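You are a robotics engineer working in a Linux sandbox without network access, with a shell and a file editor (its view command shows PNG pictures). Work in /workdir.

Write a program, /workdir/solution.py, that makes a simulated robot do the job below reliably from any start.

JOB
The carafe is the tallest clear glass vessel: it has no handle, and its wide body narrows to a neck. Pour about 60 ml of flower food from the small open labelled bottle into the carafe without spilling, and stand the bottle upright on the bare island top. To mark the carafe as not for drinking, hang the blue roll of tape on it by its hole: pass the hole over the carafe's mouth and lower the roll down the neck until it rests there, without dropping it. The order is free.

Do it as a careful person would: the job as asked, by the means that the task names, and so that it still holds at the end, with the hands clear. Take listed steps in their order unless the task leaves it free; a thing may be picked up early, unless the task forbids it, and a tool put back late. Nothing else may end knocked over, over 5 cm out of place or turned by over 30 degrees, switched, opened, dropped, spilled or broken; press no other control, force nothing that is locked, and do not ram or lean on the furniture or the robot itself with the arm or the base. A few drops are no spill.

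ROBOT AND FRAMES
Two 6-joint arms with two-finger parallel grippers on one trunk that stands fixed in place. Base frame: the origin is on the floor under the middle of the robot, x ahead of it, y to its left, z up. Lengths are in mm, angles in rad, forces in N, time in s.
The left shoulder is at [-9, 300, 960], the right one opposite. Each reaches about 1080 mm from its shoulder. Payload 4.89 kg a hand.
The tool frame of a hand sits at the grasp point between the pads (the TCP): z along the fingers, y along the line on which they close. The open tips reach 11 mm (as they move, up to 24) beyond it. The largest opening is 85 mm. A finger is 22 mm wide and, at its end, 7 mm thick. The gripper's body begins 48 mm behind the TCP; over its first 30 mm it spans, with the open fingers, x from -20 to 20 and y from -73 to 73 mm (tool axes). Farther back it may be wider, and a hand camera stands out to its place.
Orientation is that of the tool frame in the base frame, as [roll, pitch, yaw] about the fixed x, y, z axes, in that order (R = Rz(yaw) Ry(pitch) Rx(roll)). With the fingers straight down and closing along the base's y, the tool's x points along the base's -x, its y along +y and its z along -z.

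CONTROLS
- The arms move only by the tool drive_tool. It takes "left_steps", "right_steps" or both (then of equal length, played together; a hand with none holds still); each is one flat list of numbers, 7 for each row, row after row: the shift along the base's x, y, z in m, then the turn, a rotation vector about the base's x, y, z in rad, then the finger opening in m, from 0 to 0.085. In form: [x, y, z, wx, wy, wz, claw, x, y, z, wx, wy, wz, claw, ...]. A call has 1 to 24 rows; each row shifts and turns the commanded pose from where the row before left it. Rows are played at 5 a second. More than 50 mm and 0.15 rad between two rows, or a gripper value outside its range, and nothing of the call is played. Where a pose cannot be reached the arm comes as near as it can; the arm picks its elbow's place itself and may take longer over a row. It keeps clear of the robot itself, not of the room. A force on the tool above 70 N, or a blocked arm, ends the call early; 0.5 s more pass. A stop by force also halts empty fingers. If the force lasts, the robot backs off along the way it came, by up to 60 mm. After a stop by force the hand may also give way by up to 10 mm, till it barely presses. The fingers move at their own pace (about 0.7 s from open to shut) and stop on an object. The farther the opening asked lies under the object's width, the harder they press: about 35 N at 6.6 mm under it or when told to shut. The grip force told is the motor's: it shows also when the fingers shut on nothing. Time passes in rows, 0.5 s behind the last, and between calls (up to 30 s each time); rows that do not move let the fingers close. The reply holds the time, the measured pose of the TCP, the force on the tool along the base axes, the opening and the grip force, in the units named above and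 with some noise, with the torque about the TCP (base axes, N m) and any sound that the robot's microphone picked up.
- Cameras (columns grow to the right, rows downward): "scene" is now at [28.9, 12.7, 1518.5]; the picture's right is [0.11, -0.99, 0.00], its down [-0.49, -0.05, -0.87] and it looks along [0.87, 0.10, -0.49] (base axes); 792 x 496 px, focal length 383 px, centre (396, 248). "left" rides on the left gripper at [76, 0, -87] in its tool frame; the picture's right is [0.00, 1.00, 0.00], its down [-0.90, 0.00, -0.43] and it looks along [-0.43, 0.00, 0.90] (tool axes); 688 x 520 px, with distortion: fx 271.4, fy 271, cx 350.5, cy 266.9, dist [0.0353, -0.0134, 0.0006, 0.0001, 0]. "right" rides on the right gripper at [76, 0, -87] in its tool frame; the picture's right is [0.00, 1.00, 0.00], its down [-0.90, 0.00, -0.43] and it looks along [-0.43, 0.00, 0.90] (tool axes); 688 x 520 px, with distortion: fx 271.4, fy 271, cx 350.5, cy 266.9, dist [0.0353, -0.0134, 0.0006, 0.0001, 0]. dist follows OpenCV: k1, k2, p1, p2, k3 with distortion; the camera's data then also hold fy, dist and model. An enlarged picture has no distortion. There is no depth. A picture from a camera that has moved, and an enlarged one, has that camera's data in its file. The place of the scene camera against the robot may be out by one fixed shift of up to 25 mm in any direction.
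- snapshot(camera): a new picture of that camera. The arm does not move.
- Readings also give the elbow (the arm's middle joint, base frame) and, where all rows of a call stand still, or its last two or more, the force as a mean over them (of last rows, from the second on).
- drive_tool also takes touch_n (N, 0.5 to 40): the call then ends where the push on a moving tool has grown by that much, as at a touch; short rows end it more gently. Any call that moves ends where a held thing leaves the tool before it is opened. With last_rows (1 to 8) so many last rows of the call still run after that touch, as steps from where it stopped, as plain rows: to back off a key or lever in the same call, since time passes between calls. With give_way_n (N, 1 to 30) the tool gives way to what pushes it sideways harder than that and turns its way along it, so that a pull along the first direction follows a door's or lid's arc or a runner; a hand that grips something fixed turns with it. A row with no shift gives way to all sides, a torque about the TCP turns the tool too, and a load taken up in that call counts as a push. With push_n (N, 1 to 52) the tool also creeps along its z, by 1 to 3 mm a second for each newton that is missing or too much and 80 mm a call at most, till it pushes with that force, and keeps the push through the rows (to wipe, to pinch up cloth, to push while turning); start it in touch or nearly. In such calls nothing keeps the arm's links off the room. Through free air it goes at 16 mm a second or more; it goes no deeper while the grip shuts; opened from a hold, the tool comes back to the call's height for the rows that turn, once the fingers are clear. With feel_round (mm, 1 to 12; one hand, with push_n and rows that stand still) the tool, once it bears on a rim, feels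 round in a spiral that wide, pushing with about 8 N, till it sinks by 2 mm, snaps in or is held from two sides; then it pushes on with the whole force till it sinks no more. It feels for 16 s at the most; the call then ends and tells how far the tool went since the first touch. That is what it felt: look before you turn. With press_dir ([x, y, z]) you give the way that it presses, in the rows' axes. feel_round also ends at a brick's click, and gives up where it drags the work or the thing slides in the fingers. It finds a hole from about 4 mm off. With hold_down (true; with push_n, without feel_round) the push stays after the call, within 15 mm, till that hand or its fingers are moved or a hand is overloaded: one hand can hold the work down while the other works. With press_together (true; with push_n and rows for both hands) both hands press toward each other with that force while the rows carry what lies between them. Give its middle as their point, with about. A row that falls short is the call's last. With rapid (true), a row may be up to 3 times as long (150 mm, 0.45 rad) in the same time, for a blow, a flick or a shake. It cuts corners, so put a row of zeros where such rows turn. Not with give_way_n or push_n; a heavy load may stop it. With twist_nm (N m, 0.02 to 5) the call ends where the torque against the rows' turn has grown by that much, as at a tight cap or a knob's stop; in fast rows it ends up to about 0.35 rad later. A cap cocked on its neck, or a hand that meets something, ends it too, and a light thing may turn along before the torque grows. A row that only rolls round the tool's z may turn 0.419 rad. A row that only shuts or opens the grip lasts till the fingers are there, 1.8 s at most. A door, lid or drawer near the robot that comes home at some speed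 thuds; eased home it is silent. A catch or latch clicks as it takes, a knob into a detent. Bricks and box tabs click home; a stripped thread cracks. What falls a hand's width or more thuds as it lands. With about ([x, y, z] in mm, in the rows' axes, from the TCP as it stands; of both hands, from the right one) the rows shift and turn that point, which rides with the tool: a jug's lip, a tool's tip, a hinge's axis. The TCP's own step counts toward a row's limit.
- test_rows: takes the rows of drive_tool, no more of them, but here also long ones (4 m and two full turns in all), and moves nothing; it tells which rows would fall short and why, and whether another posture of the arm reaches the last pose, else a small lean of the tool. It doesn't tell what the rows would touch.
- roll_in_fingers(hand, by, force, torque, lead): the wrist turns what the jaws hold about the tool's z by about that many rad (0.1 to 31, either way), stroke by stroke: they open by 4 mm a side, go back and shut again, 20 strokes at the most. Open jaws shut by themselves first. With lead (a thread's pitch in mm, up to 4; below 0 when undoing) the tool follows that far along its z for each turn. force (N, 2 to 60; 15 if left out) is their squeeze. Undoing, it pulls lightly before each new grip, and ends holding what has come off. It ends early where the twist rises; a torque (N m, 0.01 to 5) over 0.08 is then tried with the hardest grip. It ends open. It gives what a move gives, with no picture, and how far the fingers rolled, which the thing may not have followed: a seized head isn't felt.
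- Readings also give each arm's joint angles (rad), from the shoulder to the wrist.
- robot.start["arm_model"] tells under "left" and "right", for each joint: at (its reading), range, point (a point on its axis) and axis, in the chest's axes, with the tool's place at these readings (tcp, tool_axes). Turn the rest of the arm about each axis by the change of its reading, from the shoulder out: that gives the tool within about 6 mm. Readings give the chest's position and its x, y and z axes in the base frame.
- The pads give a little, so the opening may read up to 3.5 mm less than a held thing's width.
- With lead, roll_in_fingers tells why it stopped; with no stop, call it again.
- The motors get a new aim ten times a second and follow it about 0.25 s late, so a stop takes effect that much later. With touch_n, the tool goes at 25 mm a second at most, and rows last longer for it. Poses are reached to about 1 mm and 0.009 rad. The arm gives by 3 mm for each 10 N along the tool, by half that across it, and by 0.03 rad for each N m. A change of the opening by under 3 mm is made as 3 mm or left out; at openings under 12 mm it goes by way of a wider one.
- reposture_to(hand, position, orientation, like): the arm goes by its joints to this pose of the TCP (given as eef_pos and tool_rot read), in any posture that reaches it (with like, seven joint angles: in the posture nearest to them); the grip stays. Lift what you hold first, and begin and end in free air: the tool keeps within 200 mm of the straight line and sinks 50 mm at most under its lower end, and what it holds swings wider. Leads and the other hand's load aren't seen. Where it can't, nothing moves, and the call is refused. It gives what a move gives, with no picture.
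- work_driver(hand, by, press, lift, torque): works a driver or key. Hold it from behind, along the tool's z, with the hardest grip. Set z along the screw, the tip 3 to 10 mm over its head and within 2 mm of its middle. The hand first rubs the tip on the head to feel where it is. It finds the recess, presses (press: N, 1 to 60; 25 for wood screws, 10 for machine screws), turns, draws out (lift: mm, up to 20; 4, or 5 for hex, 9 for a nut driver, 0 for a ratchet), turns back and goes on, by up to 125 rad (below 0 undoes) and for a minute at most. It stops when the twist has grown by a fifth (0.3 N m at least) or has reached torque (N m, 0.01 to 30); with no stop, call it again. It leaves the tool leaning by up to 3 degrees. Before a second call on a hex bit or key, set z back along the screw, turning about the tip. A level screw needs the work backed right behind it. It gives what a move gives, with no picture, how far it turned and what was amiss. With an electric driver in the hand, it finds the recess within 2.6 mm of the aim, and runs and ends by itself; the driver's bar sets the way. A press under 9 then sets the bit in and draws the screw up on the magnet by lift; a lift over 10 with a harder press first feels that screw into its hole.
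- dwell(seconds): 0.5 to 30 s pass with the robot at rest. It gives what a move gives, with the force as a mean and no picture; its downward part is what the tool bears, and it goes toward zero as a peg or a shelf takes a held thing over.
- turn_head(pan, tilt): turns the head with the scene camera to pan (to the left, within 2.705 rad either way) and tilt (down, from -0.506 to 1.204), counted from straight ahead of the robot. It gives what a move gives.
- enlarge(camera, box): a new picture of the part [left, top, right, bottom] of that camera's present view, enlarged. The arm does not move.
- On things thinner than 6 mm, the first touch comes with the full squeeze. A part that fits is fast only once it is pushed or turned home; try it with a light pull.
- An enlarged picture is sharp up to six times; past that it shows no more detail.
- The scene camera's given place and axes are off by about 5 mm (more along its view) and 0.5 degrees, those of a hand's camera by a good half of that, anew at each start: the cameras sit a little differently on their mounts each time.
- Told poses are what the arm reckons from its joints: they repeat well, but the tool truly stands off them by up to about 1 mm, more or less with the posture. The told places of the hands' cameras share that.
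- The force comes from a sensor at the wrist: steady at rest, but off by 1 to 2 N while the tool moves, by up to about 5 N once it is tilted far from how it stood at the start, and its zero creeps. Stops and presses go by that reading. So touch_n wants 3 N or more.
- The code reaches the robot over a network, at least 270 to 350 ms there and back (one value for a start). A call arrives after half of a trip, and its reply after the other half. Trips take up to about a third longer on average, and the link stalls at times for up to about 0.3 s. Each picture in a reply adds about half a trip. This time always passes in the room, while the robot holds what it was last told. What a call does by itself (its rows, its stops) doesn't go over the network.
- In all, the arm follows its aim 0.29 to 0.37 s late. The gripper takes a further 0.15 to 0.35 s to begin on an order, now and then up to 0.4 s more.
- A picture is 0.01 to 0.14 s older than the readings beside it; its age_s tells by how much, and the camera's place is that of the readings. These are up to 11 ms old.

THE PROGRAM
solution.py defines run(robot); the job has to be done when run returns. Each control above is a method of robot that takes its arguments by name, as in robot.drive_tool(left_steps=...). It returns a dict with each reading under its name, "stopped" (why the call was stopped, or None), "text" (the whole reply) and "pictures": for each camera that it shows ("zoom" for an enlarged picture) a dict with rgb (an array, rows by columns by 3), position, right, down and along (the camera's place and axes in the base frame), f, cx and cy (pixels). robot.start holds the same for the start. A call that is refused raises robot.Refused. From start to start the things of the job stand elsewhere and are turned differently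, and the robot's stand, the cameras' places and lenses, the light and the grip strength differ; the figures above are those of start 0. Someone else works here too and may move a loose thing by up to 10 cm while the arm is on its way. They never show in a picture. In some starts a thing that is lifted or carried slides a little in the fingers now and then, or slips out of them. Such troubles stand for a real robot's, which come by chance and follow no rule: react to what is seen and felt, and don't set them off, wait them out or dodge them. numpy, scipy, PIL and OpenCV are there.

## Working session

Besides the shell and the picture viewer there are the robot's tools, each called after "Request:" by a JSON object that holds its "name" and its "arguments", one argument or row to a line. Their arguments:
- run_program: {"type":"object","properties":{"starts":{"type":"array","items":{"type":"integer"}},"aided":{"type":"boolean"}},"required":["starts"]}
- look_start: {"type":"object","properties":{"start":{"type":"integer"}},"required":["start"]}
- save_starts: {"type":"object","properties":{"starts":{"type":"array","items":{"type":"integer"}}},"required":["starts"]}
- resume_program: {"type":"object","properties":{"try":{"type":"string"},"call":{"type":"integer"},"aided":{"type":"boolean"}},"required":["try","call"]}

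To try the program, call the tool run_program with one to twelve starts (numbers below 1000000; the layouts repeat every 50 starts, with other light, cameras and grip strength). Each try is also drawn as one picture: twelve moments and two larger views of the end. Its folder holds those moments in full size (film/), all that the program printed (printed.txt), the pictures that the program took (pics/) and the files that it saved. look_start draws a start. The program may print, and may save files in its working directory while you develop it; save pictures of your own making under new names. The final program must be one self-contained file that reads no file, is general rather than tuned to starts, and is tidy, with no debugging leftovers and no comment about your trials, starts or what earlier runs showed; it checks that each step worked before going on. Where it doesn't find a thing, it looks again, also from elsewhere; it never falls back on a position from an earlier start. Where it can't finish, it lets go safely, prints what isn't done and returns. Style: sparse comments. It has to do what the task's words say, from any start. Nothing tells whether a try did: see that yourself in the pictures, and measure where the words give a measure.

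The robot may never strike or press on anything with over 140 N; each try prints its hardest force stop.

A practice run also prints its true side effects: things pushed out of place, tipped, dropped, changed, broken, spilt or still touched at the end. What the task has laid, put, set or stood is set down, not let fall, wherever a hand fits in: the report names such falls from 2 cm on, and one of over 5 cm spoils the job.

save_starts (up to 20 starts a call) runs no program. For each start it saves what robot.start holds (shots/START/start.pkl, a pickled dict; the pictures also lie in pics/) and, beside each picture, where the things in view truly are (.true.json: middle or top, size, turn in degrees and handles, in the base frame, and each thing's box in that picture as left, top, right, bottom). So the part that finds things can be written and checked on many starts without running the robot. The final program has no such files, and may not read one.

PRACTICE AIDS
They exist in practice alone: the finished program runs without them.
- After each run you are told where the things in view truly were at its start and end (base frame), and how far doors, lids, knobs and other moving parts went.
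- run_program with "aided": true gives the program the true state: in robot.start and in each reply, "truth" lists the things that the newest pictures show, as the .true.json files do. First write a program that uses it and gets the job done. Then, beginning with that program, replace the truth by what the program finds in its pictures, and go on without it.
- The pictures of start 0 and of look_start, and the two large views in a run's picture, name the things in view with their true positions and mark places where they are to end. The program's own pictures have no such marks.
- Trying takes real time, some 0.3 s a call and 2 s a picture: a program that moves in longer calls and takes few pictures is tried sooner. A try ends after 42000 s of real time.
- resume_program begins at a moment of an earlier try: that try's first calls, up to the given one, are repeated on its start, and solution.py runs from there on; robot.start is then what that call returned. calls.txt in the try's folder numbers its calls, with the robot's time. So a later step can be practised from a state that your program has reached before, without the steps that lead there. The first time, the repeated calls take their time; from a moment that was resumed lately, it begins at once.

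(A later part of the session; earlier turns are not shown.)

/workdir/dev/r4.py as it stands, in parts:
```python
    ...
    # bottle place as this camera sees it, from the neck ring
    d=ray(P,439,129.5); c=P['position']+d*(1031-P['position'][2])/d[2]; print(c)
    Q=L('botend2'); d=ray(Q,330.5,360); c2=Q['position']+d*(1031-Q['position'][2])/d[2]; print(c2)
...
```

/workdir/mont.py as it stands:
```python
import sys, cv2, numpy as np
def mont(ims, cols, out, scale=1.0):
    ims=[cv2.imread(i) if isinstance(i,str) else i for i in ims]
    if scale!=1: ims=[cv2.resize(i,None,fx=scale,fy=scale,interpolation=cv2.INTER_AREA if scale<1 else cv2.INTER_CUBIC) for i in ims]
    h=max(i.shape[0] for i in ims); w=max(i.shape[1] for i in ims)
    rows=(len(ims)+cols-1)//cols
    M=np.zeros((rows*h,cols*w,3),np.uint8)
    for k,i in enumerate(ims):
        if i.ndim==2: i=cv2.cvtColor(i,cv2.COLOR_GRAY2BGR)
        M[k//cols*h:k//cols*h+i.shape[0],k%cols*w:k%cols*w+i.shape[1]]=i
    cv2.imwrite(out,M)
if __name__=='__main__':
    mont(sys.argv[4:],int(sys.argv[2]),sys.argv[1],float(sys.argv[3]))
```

Request:
{"name": "run_program", "arguments": {
  "starts": [22,24,25,26,27,29,31,34,35,37,38,39],
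  "aided": true
}}

```text
start 22: the program ran to its end; ended at 10 s after 9 calls; force stops 0; side effects: none; picture: runs/010_start22/film.png
truly, at the start (base frame, mm): bottle of flower food middle [691.0, -192.0, 974.0], turned 8.0 degrees; carafe middle [788.0, 100.0, 1025.0], turned -148.0 degrees; island top top [1060.0, 200.0, 900.0], turned -90.0 degrees; masking tape middle [797.0, 260.0, 912.0], turned 166.0 degrees
truly, at the end (base frame, mm): bottle of flower food middle [691.0, -192.0, 974.0], turned 8.0 degrees; carafe middle [788.0, 100.0, 1025.0], turned -148.0 degrees; island top top [1060.0, 200.0, 900.0], turned -90.0 degrees; masking tape middle [797.0, 260.0, 912.0], turned 166.0 degrees

start 24: the program ran to its end; ended at 10 s after 9 calls; force stops 0; side effects: none; picture: runs/010_start24/film.png
truly, at the start (base frame, mm): bottle of flower food middle [859.0, -162.0, 974.0], turned -124.0 degrees; carafe middle [724.0, -82.0, 1025.0], turned -36.0 degrees; island top top [1110.0, 200.0, 900.0], turned -90.0 degrees; masking tape middle [811.0, 121.0, 912.0], turned -27.0 degrees
truly, at the end (base frame, mm): bottle of flower food middle [859.0, -162.0, 974.0], turned -124.0 degrees; carafe middle [724.0, -82.0, 1025.0], turned -36.0 degrees; island top top [1110.0, 200.0, 900.0], turned -90.0 degrees; masking tape middle [811.0, 121.0, 912.0], turned -27.0 degrees

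start 25: the program ran to its end; ended at 10 s after 9 calls; force stops 0; side effects: none; picture: runs/010_start25/film.png
truly, at the start (base frame, mm): bottle of flower food middle [616.0, -226.0, 974.0], turned -150.0 degrees; carafe middle [721.0, -79.0, 1025.0], turned 95.0 degrees; island top top [1010.0, 200.0, 900.0], turned -90.0 degrees; masking tape middle [594.0, 175.0, 912.0], turned 2.0 degrees
truly, at the end (base frame, mm): bottle of flower food middle [616.0, -226.0, 974.0], turned -150.0 degrees; carafe middle [721.0, -79.0, 1025.0], turned 95.0 degrees; island top top [1010.0, 200.0, 900.0], turned -90.0 degrees; masking tape middle [594.0, 175.0, 912.0], turned 2.0 degrees

start 26: the program ran to its end; ended at 10 s after 9 calls; force stops 0; side effects: none; picture: runs/010_start26/film.png
truly, at the start (base frame, mm): bottle of flower food middle [812.0, -191.0, 974.0], turned -27.0 degrees; carafe middle [658.0, -83.0, 1025.0], turned 150.0 degrees; island top top [1060.0, 250.0, 900.0], turned -90.0 degrees; masking tape middle [664.0, 239.0, 912.0], turned -163.0 degrees
truly, at the end (base frame, mm): bottle of flower food middle [812.0, -191.0, 974.0], turned -27.0 degrees; carafe middle [658.0, -83.0, 1025.0], turned 150.0 degrees; island top top [1060.0, 250.0, 900.0], turned -90.0 degrees; masking tape middle [664.0, 239.0, 912.0], turned -163.0 degrees

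start 27: the program ran to its end; ended at 10 s after 9 calls; force stops 0; side effects: none; picture: runs/010_start27/film.png
truly, at the start (base frame, mm): bottle of flower food middle [626.0, -156.0, 974.0], turned 81.0 degrees; carafe middle [639.0, -16.0, 1025.0], turned -156.0 degrees; island top top [1010.0, 200.0, 900.0], turned -90.0 degrees; masking tape middle [704.0, 287.0, 912.0], turned 55.0 degrees
truly, at the end (base frame, mm): bottle of flower food middle [626.0, -156.0, 974.0], turned 81.0 degrees; carafe middle [639.0, -16.0, 1025.0], turned -156.0 degrees; island top top [1010.0, 200.0, 900.0], turned -90.0 degrees; masking tape middle [704.0, 287.0, 912.0], turned 55.0 degrees

start 29: the program ran to its end; ended at 10 s after 9 calls; force stops 0; side effects: none; picture: runs/010_start29/film.png
truly, at the start (base frame, mm): bottle of flower food middle [711.0, -29.0, 974.0], turned 139.0 degrees; carafe middle [803.0, 86.0, 1025.0], turned 9.0 degrees; island top top [1010.0, 200.0, 900.0], turned -90.0 degrees; masking tape middle [608.0, 236.0, 912.0], turned 178.0 degrees
truly, at the end (base frame, mm): bottle of flower food middle [711.0, -29.0, 974.0], turned 139.0 degrees; carafe middle [803.0, 86.0, 1025.0], turned 9.0 degrees; island top top [1010.0, 200.0, 900.0], turned -90.0 degrees; masking tape middle [608.0, 236.0, 912.0], turned 178.0 degrees

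start 31: the program ran to its end; ended at 10 s after 9 calls; force stops 0; side effects: none; picture: runs/010_start31/film.png
truly, at the start (base frame, mm): bottle of flower food middle [753.0, -330.0, 974.0], turned -99.0 degrees; carafe middle [708.0, 50.0, 1025.0], turned -180.0 degrees; island top top [1060.0, 200.0, 900.0], turned -90.0 degrees; masking tape middle [682.0, 183.0, 912.0], turned -179.0 degrees
truly, at the end (base frame, mm): bottle of flower food middle [753.0, -330.0, 974.0], turned -99.0 degrees; carafe middle [708.0, 50.0, 1025.0], turned -180.0 degrees; island top top [1060.0, 200.0, 900.0], turned -90.0 degrees; masking tape middle [682.0, 183.0, 912.0], turned -179.0 degrees

start 34: the program ran to its end; ended at 10 s after 9 calls; force stops 0; side effects: none; picture: runs/010_start34/film.png
truly, at the start (base frame, mm): bottle of flower food middle [589.0, -294.0, 974.0], turned 144.0 degrees; carafe middle [603.0, 85.0, 1025.0], turned 18.0 degrees; island top top [1010.0, 200.0, 900.0], turned -90.0 degrees; masking tape middle [727.0, 248.0, 912.0], turned -39.0 degrees
truly, at the end (base frame, mm): bottle of flower food middle [589.0, -294.0, 974.0], turned 144.0 degrees; carafe middle [603.0, 85.0, 1025.0], turned 18.0 degrees; island top top [1010.0, 200.0, 900.0], turned -90.0 degrees; masking tape middle [727.0, 248.0, 912.0], turned -39.0 degrees

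start 35: the program ran to its end; ended at 11 s after 9 calls; force stops 0; side effects: none; picture: runs/010_start35/film.png
truly, at the start (base frame, mm): bottle of flower food middle [774.0, -361.0, 974.0], turned -167.0 degrees; carafe middle [617.0, -192.0, 1025.0], turned 147.0 degrees; island top top [1010.0, 200.0, 900.0], turned -90.0 degrees; masking tape middle [654.0, 144.0, 912.0], turned -155.0 degrees
truly, at the end (base frame, mm): bottle of flower food middle [774.0, -361.0, 974.0], turned -167.0 degrees; carafe middle [617.0, -192.0, 1025.0], turned 147.0 degrees; island top top [1010.0, 200.0, 900.0], turned -90.0 degrees; masking tape middle [654.0, 144.0, 912.0], turned -155.0 degrees

start 37: the program ran to its end; ended at 10 s after 9 calls; force stops 0; side effects: none; picture: runs/010_start37/film.png
truly, at the start (base frame, mm): bottle of flower food middle [832.0, -263.0, 974.0], turned 2.0 degrees; carafe middle [805.0, -52.0, 1025.0], turned 33.0 degrees; island top top [1060.0, 200.0, 900.0], turned -90.0 degrees; masking tape middle [673.0, 163.0, 912.0], turned -132.0 degrees
truly, at the end (base frame, mm): bottle of flower food middle [832.0, -263.0, 974.0], turned 2.0 degrees; carafe middle [805.0, -52.0, 1025.0], turned 33.0 degrees; island top top [1060.0, 200.0, 900.0], turned -90.0 degrees; masking tape middle [673.0, 163.0, 912.0], turned -132.0 degrees

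start 38: the program ran to its end; ended at 10 s after 9 calls; force stops 0; side effects: none; picture: runs/010_start38/film.png
truly, at the start (base frame, mm): bottle of flower food middle [603.0, -320.0, 974.0], turned -104.0 degrees; carafe middle [641.0, -43.0, 1025.0], turned 142.0 degrees; island top top [1010.0, 200.0, 900.0], turned -90.0 degrees; masking tape middle [666.0, 148.0, 912.0], turned 52.0 degrees
truly, at the end (base frame, mm): bottle of flower food middle [603.0, -320.0, 974.0], turned -104.0 degrees; carafe middle [641.0, -43.0, 1025.0], turned 142.0 degrees; island top top [1010.0, 200.0, 900.0], turned -90.0 degrees; masking tape middle [666.0, 148.0, 912.0], turned 52.0 degrees

start 39: the program ran to its end; ended at 10 s after 9 calls; force stops 0; side effects: none; picture: runs/010_start39/film.png
truly, at the start (base frame, mm): bottle of flower food middle [803.0, -229.0, 974.0], turned -65.0 degrees; carafe middle [725.0, 63.0, 1025.0], turned 80.0 degrees; island top top [1060.0, 250.0, 900.0], turned -90.0 degrees; masking tape middle [769.0, 221.0, 912.0], turned 30.0 degrees
truly, at the end (base frame, mm): bottle of flower food middle [803.0, -229.0, 974.0], turned -65.0 degrees; carafe middle [725.0, 63.0, 1025.0], turned 80.0 degrees; island top top [1060.0, 250.0, 900.0], turned -90.0 degrees; masking tape middle [769.0, 221.0, 912.0], turned 30.0 degrees
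```

```bash
cd /workdir; mkdir -p src; cat > src/10_head.py <<'E'
"""Hang the roll of tape on the carafe's neck and pour 60 ml of flower food into it.

Lengths are in mm, angles in rad, everything in the base frame unless said otherwise.
"""
import itertools

import cv2
import numpy as np
from scipy import ndimage
from scipy.spatial.transform import Rotation

X, Y, UP = np.eye(3)
deg = np.radians

WORKTOP = 900.0
REACH = (450.0, 1030.0, -560.0, 560.0)

# Shapes: radii, and heights over each thing's own foot.
ROLL_R, CORE_R, HOLE_R, ROLL_H = 56.0, 40.5, 38.0, 25.0
CARAFE = ((0, 49), (115, 49), (185, 28), (203, 28), (250, 37))
CARAFE_H, RIM_R, FLOOR_Z, SEAT_Z, ML_PER_MM = 250.0, 35.8, 6.0, 151.0, 6.7
BOTTLE = ((0, 28), (104, 28), (129, 13), (148, 13))
BOTTLE_R, BOTTLE_H, LIP_R, RING_R, RING_Z = 28.3, 148.0, 13.0, 14.5, 131.0
LABEL_Z, BAND_Z, LABEL_TOP = 21.0, 72.5, 85.0


def unit(v):
    return v / np.linalg.norm(v, axis=-1, keepdims=True)


def turn(vector):
    return Rotation.from_rotvec(vector).as_matrix()


def turn_between(a, b):
    return Rotation.from_matrix(b @ a.T).as_rotvec()


def level(heading):
    heading = np.asarray(heading, float)
    return np.stack([np.cos(heading), np.sin(heading), np.zeros_like(heading)], -1)


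def bearing(v):
    return float(np.arctan2(v[1], v[0]))


def apart(a, b):
    return float(np.hypot(a[0] - b[0], a[1] - b[1]))


def at_height(p, z):
    return np.array([p[0], p[1], z])


def tipping(axis):
    """The least turn that takes the vertical to this axis."""
    normal = np.cross(UP, axis)
    return turn(normal * np.arctan2(np.linalg.norm(normal), axis[2]) / max(np.linalg.norm(normal), 1e-12))


def lean(axis):
    return float(np.arccos(np.clip(axis[2], -1, 1)))


E
cat > src/20_see.py <<'E'
# ---------------------------------------------------------------- seeing

class View:
    """One picture with its camera and a few colour maps."""

    def __init__(self, picture):
        self.eye = np.array(picture["position"], float)
        self.axes = np.array([picture["right"], picture["down"], picture["along"]], float)
        self.focal = np.array([picture["f"], picture.get("fy", picture["f"])], float)
        self.centre = np.array([picture["cx"], picture["cy"]], float) - 0.5
        self.dist = np.array(picture.get("dist", np.zeros(5)), float)
        self.rgb = cv2.GaussianBlur(picture["rgb"].astype(np.float32) / 255, (0, 0), 0.7)
        self.size = np.array(self.rgb.shape[1::-1])
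        r, g, b = cv2.split(self.rgb)
        grey = (r + g + b) / 3
        usual = max(float(np.percentile(grey, 65)), 0.15)
        self.maps = {
            "grey": grey / usual,
            "log": np.log(grey + 0.1 * usual),
            "blue": (b - (r + g) / 2) / usual,
            "green": (g - (r + b) / 2) / usual,
            "blueness": (b - np.maximum(r, g)) / (b + 0.05),
            "greenness": (g - np.maximum(r, b)) / (g + 0.05),
        }

    def project(self, points):
        local = (points - self.eye) @ self.axes.T
        xy = local[..., :2] / np.maximum(local[..., 2:], 1.0)
        if self.dist.any():
            k1, k2, p1, p2, _ = self.dist
            x, y = xy[..., 0], xy[..., 1]
            r2 = np.minimum(x * x + y * y, 3.0)
            gain = 1 + k1 * r2 + k2 * r2 * r2
            xy = np.stack([x * gain + 2 * p1 * x * y + p2 * (r2 + 2 * x * x),
                           y * gain + 2 * p2 * x * y + p1 * (r2 + 2 * y * y)], -1)
        return xy * self.focal + self.centre

    def scale(self, points):
        return self.focal[0] / np.maximum((points - self.eye) @ self.axes[2], 1.0)

    def inside(self, uv):
        return ((uv >= 0) & (uv <= self.size - 1)).all(-1)

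    def read(self, name, uv):
        image = self.rgb if name == "rgb" else self.maps[name]
        grid = np.clip(uv, -9, 9999).astype(np.float32).reshape(-1, uv.shape[-2], 2)
        values = cv2.remap(image, grid, None, cv2.INTER_LINEAR, borderMode=cv2.BORDER_REPLICATE)
        return values.reshape(uv.shape[:-1] + image.shape[2:])

    def box(self, points):
        uv = self.project(np.asarray(points, float))
        low, high = np.clip(uv.min(0), 0, self.size - 24), np.clip(uv.max(0), 24, self.size)
        return [int(v) for v in (*low, *np.maximum(high, low + 24))]


def around(foot, radius, low, high):
    """Points on an upright cylinder, to frame a picture with."""
    ring = foot + radius * level(np.linspace(0, 2 * np.pi, 16))
    return np.vstack([ring + low * UP, ring + high * UP])


def plane(region, z, step):
    x, y = np.meshgrid(np.arange(region[0], region[1], step), np.arange(region[2], region[3], step), indexing="ij")
    return np.stack([x, y, np.full_like(x, z)], -1)


def near(p, radius):
    return p[0] - radius, p[0] + radius, p[1] - radius, p[1] + radius


def peaks(score, grid, spacing, count):
    best = (score == ndimage.maximum_filter(score, spacing)) & (score > 0)
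    order = np.argsort(-score[best])[:count]
    return list(zip(score[best][order], grid[best][order]))


# An outline is a list of (points, tangents, way to the higher side, map, kind of edge) in the thing's own frame.

def arc(radius, z, angles, radial, upward, name, kind="step"):
    out = level(angles)
    return radius * out + z * UP, level(angles + np.pi / 2), radial * out + upward * UP, name, kind


def flanks(eye, low, high, count, name, kind="step", sign=1):
    (z0, r0), (z1, r1) = low, high
    slope = (r1 - r0) / (z1 - z0)
    cosine = (r0 + slope * (eye[2] - z0)) / max(np.hypot(eye[0], eye[1]), 1e-6)
    if abs(cosine) > 0.85:
        return []
    share = (np.arange(count)[:, None] + 0.5) / count
    lines = []
    for side in (-1, 1):
        out = level(bearing(eye) + side * np.arccos(cosine))
        a, b = r0 * out + z0 * UP, r1 * out + z1 * UP
        lines.append((a + share * (b - a), np.tile(unit(b - a), (count, 1)), np.tile(-sign * out, (count, 1)), name, kind))
    return lines


def roll_outline(eye):
    angles = np.linspace(0, 2 * np.pi, 72, endpoint=False)
    facing = level(angles) @ eye > ROLL_R
    lines = flanks(eye, (2, ROLL_R), (ROLL_H - 2, ROLL_R), 6, "blue")
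    for z, face_seen, inward in ((ROLL_H, eye[2] > ROLL_H, -1), (0, eye[2] < 0, 1)):
        lines.append(arc(ROLL_R, z, angles[facing != face_seen], -1, inward, "blue"))
        if inward * (z - eye[2]) > 0.3 * np.linalg.norm(eye):
            lines.append(arc(CORE_R, z, angles, 1, 0, "blue"))
    return lines


def label_outline(eye):
    half = 0.8 * np.arccos(min(BOTTLE_R / np.hypot(eye[0], eye[1]), 1))
    front = bearing(eye) + np.linspace(-half, half, 18)
    return [arc(BOTTLE_R, LABEL_Z, front, 0, 1, "grey"), arc(BOTTLE_R, BAND_Z, front, 0, -1, "grey"),
            *flanks(eye, (LABEL_Z + 3, BOTTLE_R), (BAND_Z - 3, BOTTLE_R), 10, "grey", "either"),
            *flanks(eye, (BAND_Z + 1, BOTTLE_R), (LABEL_TOP - 1, BOTTLE_R), 4, "green"),
            *flanks(eye, (6, BOTTLE_R - 0.7), (LABEL_Z - 2, BOTTLE_R - 0.7), 4, "grey", sign=-1)]


def bottle_outline(eye):
    angles = np.linspace(0, 2 * np.pi, 20, endpoint=False)
    return label_outline(eye) + [arc(RING_R, RING_Z, angles, 1, 0, "green", "light line")]


def rim_outline(eye):
    return [arc(RIM_R, CARAFE_H, np.linspace(0, 2 * np.pi, 90, endpoint=False), 1, 0, "grey", "dark line")]


def carafe_outline(eye):
    lines = rim_outline(eye)
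    for (z0, r0), (z1, r1) in zip(CARAFE, CARAFE[1:]):
        lines += flanks(eye, (z0 + 4, r0 - 1), (z1 - 4, r1 - 1), (z1 - z0) // 10, "grey", "line")
    return lines


def edge_strength(view, name, kind, uv, normal, scale):
    gap = np.maximum(1.2 if kind in ("step", "either") else 1.8, scale * (0.4 if "line" not in kind else 2.0))
    shift = normal[:, None] * gap[:, None, None]
    high, low = view.read(name, uv + shift), view.read(name, uv - shift)
    if kind in ("step", "either"):
        return high - low if kind == "step" else abs(high - low)
    middle = sum(view.read(name, uv + k * shift) for k in (-0.35, 0, 0.35)) / 3
    ridge = middle - (high + low) / 2
    ridge -= np.sign(ridge) * np.minimum(abs(ridge), abs(high - low) / 4)
    return {"light line": ridge, "dark line": -ridge, "line": 2 * abs(ridge)}[kind]


def match_edges(view, outline, foot, frame, reach):
    """Each outline point with the nearest fitting edge of the picture across it."""
    found = []
    for points, tangents, higher, name, kind in outline((view.eye - foot) @ frame):
        if not len(points):
            continue
        world = foot + points @ frame.T
        uv, scale = view.project(world), view.scale(world)
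        along = unit(view.project(world + 0.1 * tangents @ frame.T) - uv + 1e-9)
        normal = along[:, ::-1] * [1, -1]
        normal *= np.where(((view.project(world + 0.1 * higher @ frame.T) - uv) * normal).sum(1) < 0, -1, 1)[:, None]
        span = np.maximum(reach * scale, 2.5)
        steps = np.linspace(-1, 1, 2 * int(min(span.max(), 30)) + 11)
        offsets = span[:, None] * steps
        strength = edge_strength(view, name, kind, uv[:, None] + offsets[..., None] * normal[:, None], normal, scale)
        best = 1 + np.argmax((strength * (1 - 0.4 * steps ** 2))[:, 1:-1], 1)
        rows = np.arange(len(best))
        a, b, c = (strength[rows, best + k] for k in (-1, 0, 1))
        fine = np.clip((a - c) / np.minimum(2 * (a - 2 * b + c), -1e-6), -1, 1)
        target = uv + normal * (offsets[rows, best] + fine * span * (steps[1] - steps[0]))[:, None]
        weight = np.clip(b / 0.06 - 0.4, 0, 1) * (b >= np.maximum(a, c) - 0.01) * view.inside(uv)
        found.append((points, normal, target, scale, weight))
    return [np.concatenate(part) for part in zip(*found)]


def fit(view, outline, foot, axis=UP, shifts=(X, Y), tilts=(), reach=8.0):
    """Fit a body of revolution to the picture. Gives its foot, its axis and the share of its outline that is seen."""
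    foot, frame = np.array(foot, float), tipping(axis)
    moves = [(np.asarray(s), np.zeros(3)) for s in shifts] + [(np.zeros(3), np.asarray(t) / 60) for t in tilts]
    for width in reach * np.array([1, 0.7, 0.45, 0.25, 0.15]):
        points, normal, target, scale, weight = match_edges(view, outline, foot, frame, max(width, 1.2))

        def misses(p, f):
            return ((view.project(p + points @ f.T) - target) * normal).sum(1) / scale

        for sharpness in (1, 0.6, 0.4, 0.3):
            miss = misses(foot, frame)
            slopes = np.column_stack([(misses(foot + 0.1 * s, turn(0.1 * t) @ frame) - miss) / 0.1 for s, t in moves])
            trust = weight / (1 + (miss / np.maximum(width * sharpness, 0.5 / scale)) ** 2) ** 2
            step = np.linalg.solve(slopes.T * trust @ slopes + 0.02 * np.eye(len(moves)), -slopes.T * trust @ miss)
            for amount, (s, t) in zip(np.clip(step, -2 * reach, 2 * reach), moves):
                foot, frame = foot + amount * s, turn(amount * t) @ frame
    close = abs(misses(foot, frame)) < np.maximum(0.7, 1.0 / scale)
    return foot, frame[:, 2], float((weight * close).mean())


def facing_points(view, grid, radius, heights, angles):
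    toward = np.arctan2(view.eye[1] - grid[..., 1], view.eye[0] - grid[..., 0])
    out = level(toward[..., None] + np.asarray(angles))
    return np.concatenate([grid[..., None, :] + radius * out + z * UP for z in heights], -2)


def mean_at(view, name, points, low=-9.0, high=9.0):
    uv = view.project(points)
    values = view.read(name, uv.reshape(len(uv), -1, 2)).reshape(uv.shape[:-1])
    return np.clip(values, low, high).mean(-1), view.inside(uv).mean(-1)


def best_fit(view, outline, guesses, least, **how):
    fits = [fit(view, outline, guess, **how) for guess in guesses]
    foot, _, seen = max(fits, key=lambda f: f[2], default=(None, None, 0))
    return foot if seen >= least else None


def find_roll(view, region, z):
    grid = plane(region, z, 4.0)
    angles = np.linspace(-np.pi, np.pi, 16, endpoint=False)
    face, _ = mean_at(view, "blueness", facing_points(view, grid, 48, [ROLL_H], angles), 0.1, 0.3)
    side, _ = mean_at(view, "blueness", facing_points(view, grid, ROLL_R, [ROLL_H / 2], [-0.8, 0, 0.8]), 0.1, 0.3)
    guesses = [p for _, p in peaks(face + 0.3 * side - 0.2, grid, 15, 2)]
    return best_fit(view, roll_outline, guesses, 0.45, reach=10)


def find_bottle(view, region, z):
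    grid = plane(region, z, 4.0)
    angles = [-0.9, -0.45, 0, 0.45, 0.9]
    white, seen = mean_at(view, "log", facing_points(view, grid, BOTTLE_R, [27, 37, 52, 68], angles))
    dark, _ = mean_at(view, "log", facing_points(view, grid, BOTTLE_R, [13], angles))
    band = facing_points(view, grid, BOTTLE_R, [79], angles)
    green, _ = mean_at(view, "greenness", band, 0, 0.3)
    score = np.clip(white - dark, 0, 2) * np.clip(white - mean_at(view, "log", band)[0], 0, 1.5) * green * (seen > 0.9)
    return best_fit(view, bottle_outline, [p for s, p in peaks(score, grid, 11, 4) if s > 0.03], 0.55)


def find_carafe(view, region, z):
    pad = 40
    grid = plane(np.add(region, (-pad, pad, -pad, pad)), z + CARAFE_H, 1.0)
    uv = view.project(grid)
    flat = view.read("log", uv)
    sigma = max(1.3, 0.9 / float(view.scale(grid.mean((0, 1)))))
    xx, xy, yy = (ndimage.gaussian_filter(flat, sigma, order=o) * view.inside(uv) * sigma ** 2
                  for o in ((2, 0), (1, 1), (0, 2)))
    rows, cols = flat.shape[0] - 2 * pad, flat.shape[1] - 2 * pad
    score = np.zeros((rows, cols), np.float32)
    for c, s, _ in level(np.linspace(0, 2 * np.pi, 60, endpoint=False)):
        i, j = pad + round(RIM_R * c), pad + round(RIM_R * s)
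        part = np.s_[i:i + rows, j:j + cols]
        across = c * c * xx[part] + 2 * c * s * xy[part] + s * s * yy[part]
        along = xx[part] + yy[part] - across
        score += np.clip((across - abs(along)) / 0.03, -0.3, 1) / 60
    guesses = [p - CARAFE_H * UP for s, p in peaks(score, grid[pad:-pad, pad:-pad], 21, 5) if s > 0.3]
    return best_fit(view, carafe_outline, guesses, 0.55, reach=3)


E
cat > dev/ld.py <<'E'
import glob,pickle,sys,os,time
sys.path.insert(0,'/workdir')
from mont import mont
exec(''.join(open(f).read() for f in sorted(glob.glob('/workdir/src/[0-9]*.py'))))
np.set_printoptions(precision=1,suppress=True,linewidth=200)
def LP(p): return pickle.load(open(p,'rb'))[0]
def truth_of(d):
    T={}
    for f in('truth','truth2'):
        for t in pickle.load(open(f'{d}/{f}.pkl','rb')): T[t['name'].split()[0]]=np.r_[(t.get('centre') or t['top'])[:2],900.]
    return T
SURV=sorted(glob.glob('/workdir/runs/00[89]_*')+glob.glob('/workdir/runs/010_*'),key=lambda d:int(d.split('start')[1]))
def draw(view,outline,foot,axis=UP,im=None,col=(0,255,255)):
    im=(view.rgb[...,::-1]*255).astype(np.uint8).copy() if im is None else im
    F=tipping(axis)
    for l in outline((view.eye-foot)@F):
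        for u in view.project(foot+l[0]@F.T): cv2.circle(im,(int(round(u[0])),int(round(u[1]))),1,col,-1)
    return im
E
cat > dev/t1.py <<'E'
exec(open('/workdir/dev/ld.py').read())
LOG=[]
_fit=fit
def fit(*a,**k):
    r=_fit(*a,**k); LOG.append(r); return r
for d in SURV:
    T=truth_of(d); s=d.split('start')[1].rjust(2)
    for n in sys.argv[1:]:
        v=View(LP(f'{d}/{n}.pkl'))
        for key,fn in(('masking',find_roll),('bottle',find_bottle),('carafe',find_carafe)):
            LOG.clear(); t=time.time(); p=fn(v,REACH,900.); t=time.time()-t
            good=max([r[2] for r in LOG if apart(r[0],T[key])<35],default=0); bad=max([r[2] for r in LOG if apart(r[0],T[key])>=35],default=0)
            s+=' | '+('    none    ' if p is None else '%5.1f %5.1f '%tuple((p-T[key])[:2]))+'%.2f %.2f'%(good,bad)
    print(s,'%.1f'%t)
E
python3 dev/t1.py wide
```

```text
 1 |   8.0 -11.7 0.99 0.00 |  12.3 -12.3 0.73 0.00 |     none    0.54 0.24 0.4
 2 |  -0.2 -14.0 0.55 0.00 |   2.2 -17.0 0.62 0.00 |     none    0.53 0.26 0.4
 3 |   3.0  11.9 0.86 0.08 |   5.0   7.4 0.63 0.00 |     none    0.45 0.22 0.4
 5 | -13.2  -1.7 0.92 0.00 | -11.1   1.9 0.62 0.00 | -19.2   3.6 0.56 0.31 0.4
 7 |  -4.1  11.2 0.92 0.00 |  -2.4   8.9 0.58 0.00 |  -2.8  10.4 0.64 0.34 0.4
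 8 |  -9.2 -10.0 0.99 0.00 |  -7.9  -9.7 0.59 0.00 | -12.4  -9.7 0.70 0.28 0.4
10 |  -1.7  10.5 0.95 0.00 |   0.9   8.4 0.69 0.00 |  -0.8  10.4 0.62 0.22 0.5
12 |   0.3   3.4 0.96 0.04 |     none    0.33 0.00 |  -3.1   1.4 0.67 0.27 0.4
13 |  15.4 -23.9 0.95 0.05 |  13.3 -28.0 0.68 0.00 |  14.6 -25.3 0.65 0.23 0.4
14 |   8.1   7.6 1.00 0.00 |  12.3  11.5 0.61 0.00 |   9.5  10.3 0.60 0.37 0.5
16 |  23.1   6.8 0.51 0.04 |  19.3  -5.2 0.56 0.16 |     none    0.54 0.23 0.5
18 |  -3.5  -3.7 0.78 0.00 |  -1.3   5.2 0.55 0.00 |  -6.2  -2.5 0.71 0.31 0.4
19 |   2.4  15.6 0.56 0.05 |   8.6   6.9 0.61 0.00 |     none    0.48 0.29 0.4
20 |  -4.9  -1.6 1.00 0.00 |     none    0.38 0.19 |  -8.7   1.7 0.66 0.36 0.4
21 |  -0.0  10.3 0.92 0.00 |   1.7   7.4 0.63 0.00 |  -1.4  10.1 0.70 0.32 0.4
22 |  -8.2 -10.1 1.00 0.00 |  -5.3  -8.0 0.70 0.00 | -11.0  -9.3 0.62 0.31 0.4
24 | -19.0   7.7 0.99 0.00 |     none    0.26 0.21 | -22.8   7.9 0.71 0.34 0.4
25 |  11.9   1.1 0.99 0.00 |  12.7   4.1 0.55 0.00 |   6.7   4.2 0.58 0.39 0.4
26 |   7.8  14.6 0.98 0.00 |   9.8  15.6 0.63 0.00 |   8.3  15.4 0.65 0.35 0.4
27 |   0.2 -15.3 0.84 0.00 |  -4.0 -21.3 0.67 0.00 |   1.1 -18.3 0.59 0.26 0.4
29 |  17.0 -10.8 0.93 0.00 |  18.6 -13.7 0.65 0.00 |  21.6 -12.6 0.69 0.30 0.4
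31 |   9.5   7.8 0.97 0.00 |   8.1   6.4 0.62 0.00 |   7.0   7.5 0.74 0.44 0.4
34 | -10.7  13.0 0.97 0.00 |  -4.2  16.6 0.67 0.00 |     none    0.50 0.31 0.4
35 |  -1.2  14.7 0.92 0.00 |  -0.3  11.9 0.68 0.00 |  -1.6  12.5 0.77 0.32 0.5
36 | -15.4  17.3 1.00 0.00 | -16.3  18.0 0.66 0.00 | -22.3  17.4 0.67 0.25 0.5
37 |   1.4 -12.0 0.88 0.00 |   8.5 -18.5 0.67 0.00 |  11.1 -15.3 0.59 0.32 0.5
38 |  17.2  -5.2 0.98 0.00 |  12.3  -4.2 0.60 0.00 |  13.7  -5.2 0.68 0.33 0.5
39 |  18.8  10.2 0.87 0.07 |  26.2   5.8 0.59 0.00 |  23.1   9.1 0.59 0.26 0.5
```

```bash
cd /workdir; python3 dev/t1.py left right | cut -c1-160 | awk 'NR%2==1'; cat > dev/t2.py <<'E'
exec(open('/workdir/dev/ld.py').read())
ims=[]
def dbg(v,outline,foot,axis=UP):
    im=(v.rgb[...,::-1]*255).astype(np.uint8).copy(); F=tipping(axis)
    pts,n,t,s,w=match_edges(v,outline,foot,F,1.2); uv=v.project(foot+pts@F.T); miss=((uv-t)*n).sum(1)/s
    for u,m,ww,ss in zip(uv,miss,w,s): cv2.circle(im,(int(round(u[0])),int(round(u[1]))),2,(0,255,0) if ww>.7 and abs(m)<max(.7,1/ss) else (0,255,255) if ww>.7 else (0,0,255),-1)
    return im
if __name__=='__main__':
  for d in ['008_start16','009_start2','010_start25']:
    T=truth_of('runs/'+d)
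    v=View(LP(f'runs/{d}/zbot.pkl')); p=best_fit(v,bottle_outline,[find_bottle(View(LP(f'runs/{d}/wide.pkl')),REACH,900.)],0,shifts=(X,Y,UP)); ims.append(dbg(v,bottle_outline,p)[:,200:600])
  for d in ['009_start3']:
    T=truth_of('runs/'+d)
    v=View(LP(f'runs/{d}/zcar.pkl')); p=best_fit(v,carafe_outline,[T['carafe']+[a,b,0] for a in(-5,0,5) for b in (5,10)],0,shifts=(X,Y,UP)); ims.append(dbg(v,carafe_outline,p)[:,200:600])
  mont(ims,4,'v/a.png')
E
python3 dev/t2.py
```

```text
 1 |   3.3  -0.9 0.96 0.00 |     none    0.54 0.00 |     none    0.53 0.32 |   1.1   0.3 0.99 0.00 |     none    0.54 0.00 |  -4.9  -2.9 0.62 0.19 0.4
 3 |   4.8  -2.8 0.99 0.00 |   5.3  -0.7 0.59 0.00 |   2.2  -0.6 0.55 0.48 |   3.7  10.4 0.63 0.00 |     none    0.54 0.00 |   0.7   5.1 0.68 0.16 0.5
 7 |   7.3  -1.7 0.94 0.00 |     none    0.00 0.00 |   5.6  -0.5 0.67 0.37 |   1.8   2.9 0.95 0.00 |     none    0.00 0.00 |  -0.6   0.5 0.69 0.23 0.4
10 |  -2.5  -1.8 0.97 0.00 |     none    0.43 0.00 |     none    0.30 0.43 |   2.4  -4.0 0.96 0.00 |   0.5  -4.7 0.59 0.00 |  -0.8  -3.7 0.67 0.19 0.5
13 |   3.2  -2.3 0.96 0.00 |   3.3  -8.7 0.59 0.00 |     none    0.47 0.44 |   0.4   0.3 0.96 0.00 |     none    0.54 0.00 |  -0.6   0.9 0.63 0.20 0.5
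16 |  -3.9   1.5 0.99 0.00 |     none    0.53 0.00 |     none    0.44 0.36 |  -5.5  -5.7 0.93 0.00 |     none    0.00 0.00 |  -8.4  -2.0 0.63 0.26 0.5
19 |   1.2   3.6 0.99 0.00 |     none    0.00 0.00 |     none    0.46 0.26 |  -0.7   7.2 0.92 0.00 |     none    0.52 0.00 |     none    0.54 0.14 0.5
21 |  -0.1  -1.1 0.94 0.00 |     none    0.00 0.00 |     none    0.44 0.20 |   3.3   7.7 0.96 0.00 |   4.5   5.0 0.57 0.00 |   3.0   4.4 0.71 0.26 0.5
24 |   4.0  -2.4 0.97 0.00 |     none    0.00 0.00 |   2.6  -2.1 0.63 0.28 |   5.1   3.2 0.95 0.00 |     none    0.48 0.00 |     none    0.54 0.07 0.5
26 |  -0.3  -0.0 0.96 0.00 |   1.1   0.4 0.56 0.00 |  -0.0   1.3 0.80 0.23 |   5.1   1.5 0.94 0.00 |     none    0.49 0.00 |   1.1  -0.3 0.66 0.29 0.5
29 |   5.3   0.7 0.88 0.06 |     none    0.51 0.00 |   6.2   1.0 0.71 0.37 |  -0.3  -7.0 1.00 0.00 |  -0.3  -4.4 0.62 0.00 |     none    0.00 0.26 0.4
34 |   0.9   4.1 0.88 0.00 |  -0.4   2.6 0.61 0.00 |     none    0.54 0.41 |   0.5   3.7 0.52 0.00 |     none    0.00 0.00 |   0.0  -0.0 0.58 0.22 0.4
36 |   2.8  -3.1 0.91 0.00 |   1.4  -5.1 0.63 0.00 |   2.1  -5.8 0.59 0.28 |   2.3  -3.4 1.00 0.00 |   1.6  -2.0 0.57 0.00 |  -1.5  -2.8 0.60 0.34 0.5
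38 |   4.2   1.2 0.92 0.00 |   2.5   0.9 0.65 0.00 |   1.4   1.7 0.59 0.42 |   3.0  -5.8 1.00 0.00 |     none    0.00 0.00 |   1.6  -4.3 0.64 0.28 0.4
```

View /workdir/v/a.png

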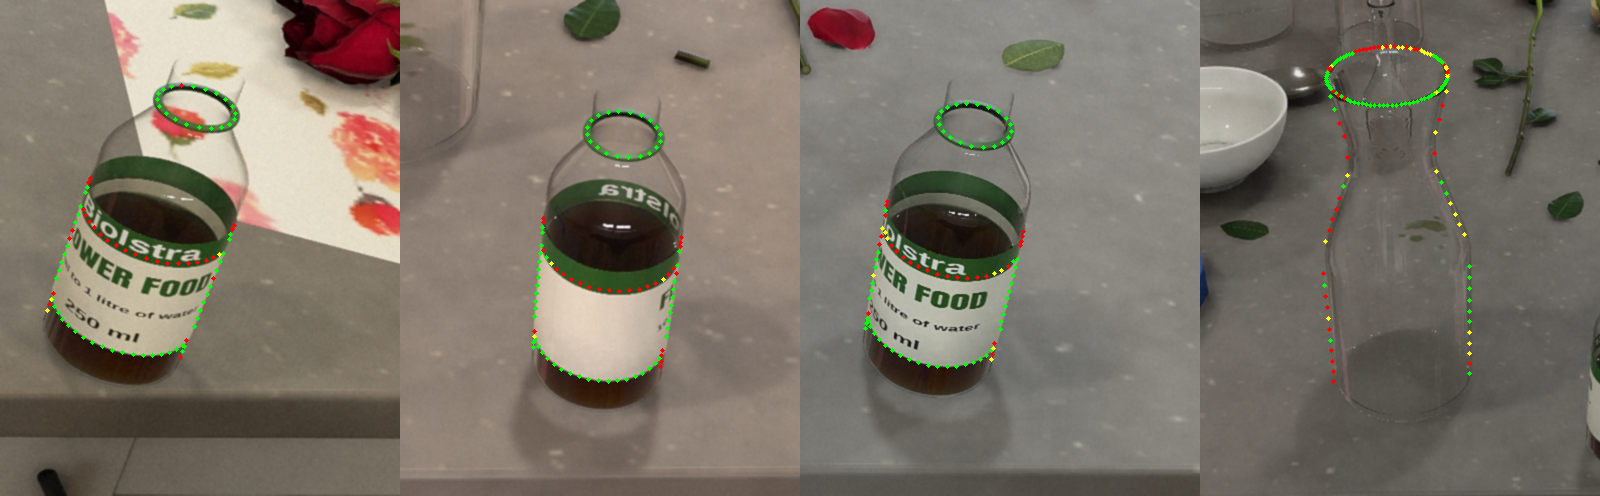

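```bash
cd /workdir; python3 - <<'E'
import re
f='src/10_head.py'; s=open(f).read()
s=s.replace("LABEL_Z, BAND_Z, LABEL_TOP = 21.0, 72.5, 85.0","LABEL_Z, BAND_Z, LABEL_TOP = 22.3, 71.5, 84.0")
open(f,'w').write(s)
f='src/20_see.py'; s=open(f).read()
old=s[s.index("def best_fit"):s.index("def find_roll")]
new='''def best_fit(view, outline, guesses, least, reach=8.0):
    """The guess that fits best. Its range is left free, as the camera's height is not known exactly."""
    fits = [fit(view, outline, guess, shifts=(X, Y, UP), reach=reach) for guess in guesses]
    foot, _, seen = max(fits, key=lambda f: f[2] * (abs(f[0][2] - guesses[0][2]) < 45), default=(None, None, 0))
    if seen < least:
        return None
    middle = outline(view.eye - foot)[0][0][:, 2].mean() * UP
    ray = foot + middle - view.eye
    return foot + ray * (guesses[0][2] - foot[2]) / min(ray[2], -0.2 * np.linalg.norm(ray))


'''
s=s.replace(old,new).replace("return best_fit(view, carafe_outline, guesses, 0.55, reach=3)","return best_fit(view, carafe_outline, guesses, 0.5, reach=3)")
s+='''def find_edge(view, inside, half=150.0):
    """The island's front edge, as the first long straight step met on the way from a point on the top to the robot."""
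    x, y = np.arange(REACH[0] - 60, inside[0], 1.0), np.arange(-half, half, 4.0)
    blur = max(1.0, 0.8 / float(view.scale(inside)))
    slopes, steps = np.linspace(-0.12, 0.12, 25), []
    for slope in slopes:
        grid = np.stack(np.broadcast_arrays(x[:, None] + slope * y, inside[1] + y, inside[2]), -1)
        uv = view.project(grid)
        change = ndimage.gaussian_filter1d(np.log(view.read("rgb", uv) + 0.05), blur, axis=0, order=1) * blur
        steps.append(np.linalg.norm(np.median(change * view.inside(uv)[..., None], axis=1), axis=1))
    best = int(np.argmax(np.max(steps, axis=1)))
    step = steps[best]
    found = np.flatnonzero((step == ndimage.maximum_filter1d(step, 9)) & (step > max(0.04, 0.15 * step.max())))
    if not len(found):
        return None
    return np.array([x[found[-1]], inside[1], inside[2]]), unit(np.array([1, -slopes[best], 0]))


'''
open(f,'w').write(s)
E
cat > dev/t3.py <<'E'
exec(open('/workdir/dev/ld.py').read())
for d in SURV:
    T=truth_of(d); s=d.split('start')[1].rjust(2)
    for n in ('wide','left','right'):
        e=find_edge(View(LP(f'{d}/{n}.pkl')),T['masking']+[20,0,0])
        s+=' | none' if e is None else ' | %6.1f %5.2f'%(e[0][0]-T['island'][0]+490,e[1][1])
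    print(s,end='\n' if SURV.index(d)%2 else '      ')
E
python3 dev/t3.py; python3 dev/t1.py wide | awk '{print $1,$(NF-14),$(NF-13),$(NF-12),$(NF-11),$(NF-10)}' >/dev/null; python3 dev/t1.py wide
```

```text
 1 |   36.0 -0.00 |   35.0 -0.00 |   32.0 -0.01       2 |   28.0 -0.00 |   31.0 -0.00 |   30.0 -0.00
 3 |   29.0  0.01 |   36.0 -0.00 |   22.0 -0.09       5 |   16.0  0.01 |   29.0 -0.00 |   36.0 -0.00
 7 |   23.0 -0.00 |   37.0 -0.00 |   33.0 -0.00       8 |   19.0 -0.00 |   23.0 -0.01 |   27.0 -0.01
10 |   25.0  0.01 |   27.0 -0.01 |   32.0 -0.00      12 |   29.0 -0.01 |   29.0 -0.00 |   31.0 -0.02
13 |   42.0 -0.01 |   31.0 -0.00 |   28.0 -0.05      14 |   39.0  0.01 |   28.0 -0.00 |   22.0 -0.09
16 |   48.0 -0.00 |   28.0 -0.00 |   28.0 -0.00      18 |   30.0 -0.00 |   28.0 -0.01 |   34.0 -0.00
19 |   28.0 -0.00 |   31.0 -0.03 |   24.0 -0.04      20 |   24.0 -0.01 |   29.0  0.01 |   18.0 -0.10
21 |   26.0 -0.00 |   30.0 -0.00 |   19.0 -0.10      22 |   21.0 -0.00 |   30.0 -0.00 |   30.0 -0.00
24 |   10.0 -0.02 |   33.0  0.01 |   32.0 -0.05      25 |   41.0 -0.01 |   32.0  0.01 |   28.0 -0.00
26 |   36.0 -0.00 |   30.0 -0.00 |   36.0 -0.00      27 |   27.0 -0.01 |   28.0  0.01 |   36.0 -0.00
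29 |   44.0 -0.00 |   35.0 -0.00 |   21.0 -0.10      31 |   37.0 -0.00 |   36.0 -0.00 |   29.0 -0.00
34 |   21.0  0.01 |   30.0 -0.00 |   17.0 -0.10      35 |   26.0 -0.00 |   30.0 -0.00 |   30.0 -0.00
36 |   13.0 -0.01 |   25.0 -0.00 |   33.0 -0.01      37 |   28.0  0.01 |   31.0 -0.00 |   37.0 -0.00
38 |   45.0 -0.01 |   34.0 -0.00 |   33.0 -0.01      39 |   45.0  0.02 |   34.0 -0.00 |   19.0 -0.10
 1 |   8.0 -11.7 0.99 0.00 |  12.1 -12.2 0.71 0.00 |  11.4 -10.8 0.54 0.28 0.5
 2 |   1.5 -13.9 0.94 0.00 |   2.2 -17.3 0.69 0.00 |  13.1 -15.2 0.58 0.25 0.5
 3 |   3.0  12.0 0.95 0.07 |   4.8   7.8 0.69 0.00 |   8.4  12.8 0.64 0.27 0.5
 5 | -12.7  -1.9 0.96 0.00 | -12.2   2.3 0.69 0.00 | -20.6   2.5 0.66 0.30 0.5
 7 |  -4.1  11.2 0.97 0.00 |  -3.5   9.3 0.71 0.00 |  -2.5  10.7 0.73 0.34 0.5
 8 |  -9.1 -10.0 0.99 0.00 |  -9.0  -9.5 0.76 0.00 | -12.6  -9.9 0.70 0.40 0.5
10 |  -1.7  10.3 0.94 0.00 |   0.2   8.7 0.72 0.00 |  -0.2  10.3 0.66 0.32 0.5
12 |   0.3   3.3 0.98 0.04 |     none    0.41 0.00 |  -3.1   1.4 0.67 0.30 0.5
13 |  15.5 -23.9 0.97 0.05 |  12.6 -27.3 0.73 0.00 |  14.6 -25.3 0.65 0.27 0.5
14 |   8.6   7.7 0.99 0.00 |  12.9  11.4 0.65 0.00 |   8.4   9.6 0.66 0.40 0.5
16 |  25.8   6.8 0.94 0.04 |  19.3  -4.9 0.70 0.18 |  35.6  -3.0 0.65 0.23 0.5
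18 |  -2.8  -3.3 0.99 0.00 |  -0.2   5.2 0.75 0.00 |  -6.8  -1.9 0.68 0.33 0.5
19 |   4.9  15.9 0.96 0.05 |   8.2   7.4 0.76 0.00 |  11.3  10.7 0.56 0.34 0.5
20 |  -4.8  -1.6 0.99 0.00 |     none    0.00 0.46 |  -8.6   1.7 0.66 0.36 0.5
21 |   0.0  10.2 0.98 0.00 |   0.4   7.7 0.77 0.00 |  -0.4   9.9 0.68 0.35 0.5
22 |  -8.2 -10.1 0.97 0.00 |  -5.8  -7.9 0.71 0.00 | -11.6  -9.5 0.63 0.31 0.6
24 | -18.8   7.7 0.99 0.00 |     none    0.23 0.19 | -22.9   8.0 0.67 0.33 0.5
25 |  12.1   1.0 0.96 0.00 |  11.4   4.7 0.72 0.00 |   6.2   4.4 0.61 0.35 0.5
26 |   7.8  14.6 0.98 0.00 |   8.4  15.8 0.74 0.00 |   8.3  15.4 0.66 0.36 0.5
27 |   0.5 -15.6 0.96 0.00 |  -3.8 -21.3 0.71 0.00 |   1.8 -19.0 0.74 0.22 0.5
29 |  17.3 -10.8 0.97 0.00 |  17.5 -13.4 0.76 0.00 |  22.5 -12.1 0.68 0.31 0.5
31 |   9.5   7.9 1.00 0.00 |   6.6   7.0 0.78 0.00 |   7.2   7.5 0.76 0.41 0.5
34 | -10.1  13.1 0.95 0.00 |  -4.8  16.9 0.67 0.00 | -11.0  12.3 0.65 0.31 0.5
35 |  -1.2  14.7 0.97 0.00 |  -1.5  12.7 0.82 0.00 |  -1.2  12.2 0.79 0.31 0.5
36 | -15.3  17.3 0.98 0.00 | -17.0  18.1 0.73 0.00 | -22.4  17.6 0.66 0.27 0.6
37 |   1.6 -11.7 0.99 0.00 |   7.5 -18.4 0.78 0.00 |  12.0 -13.5 0.67 0.33 0.5
38 |  17.1  -5.2 0.97 0.00 |  11.3  -3.8 0.71 0.00 |  13.9  -5.2 0.69 0.33 0.5
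39 |  18.7  10.0 0.94 0.07 |  25.3   5.5 0.70 0.00 |  22.5   9.2 0.59 0.27 0.5
```

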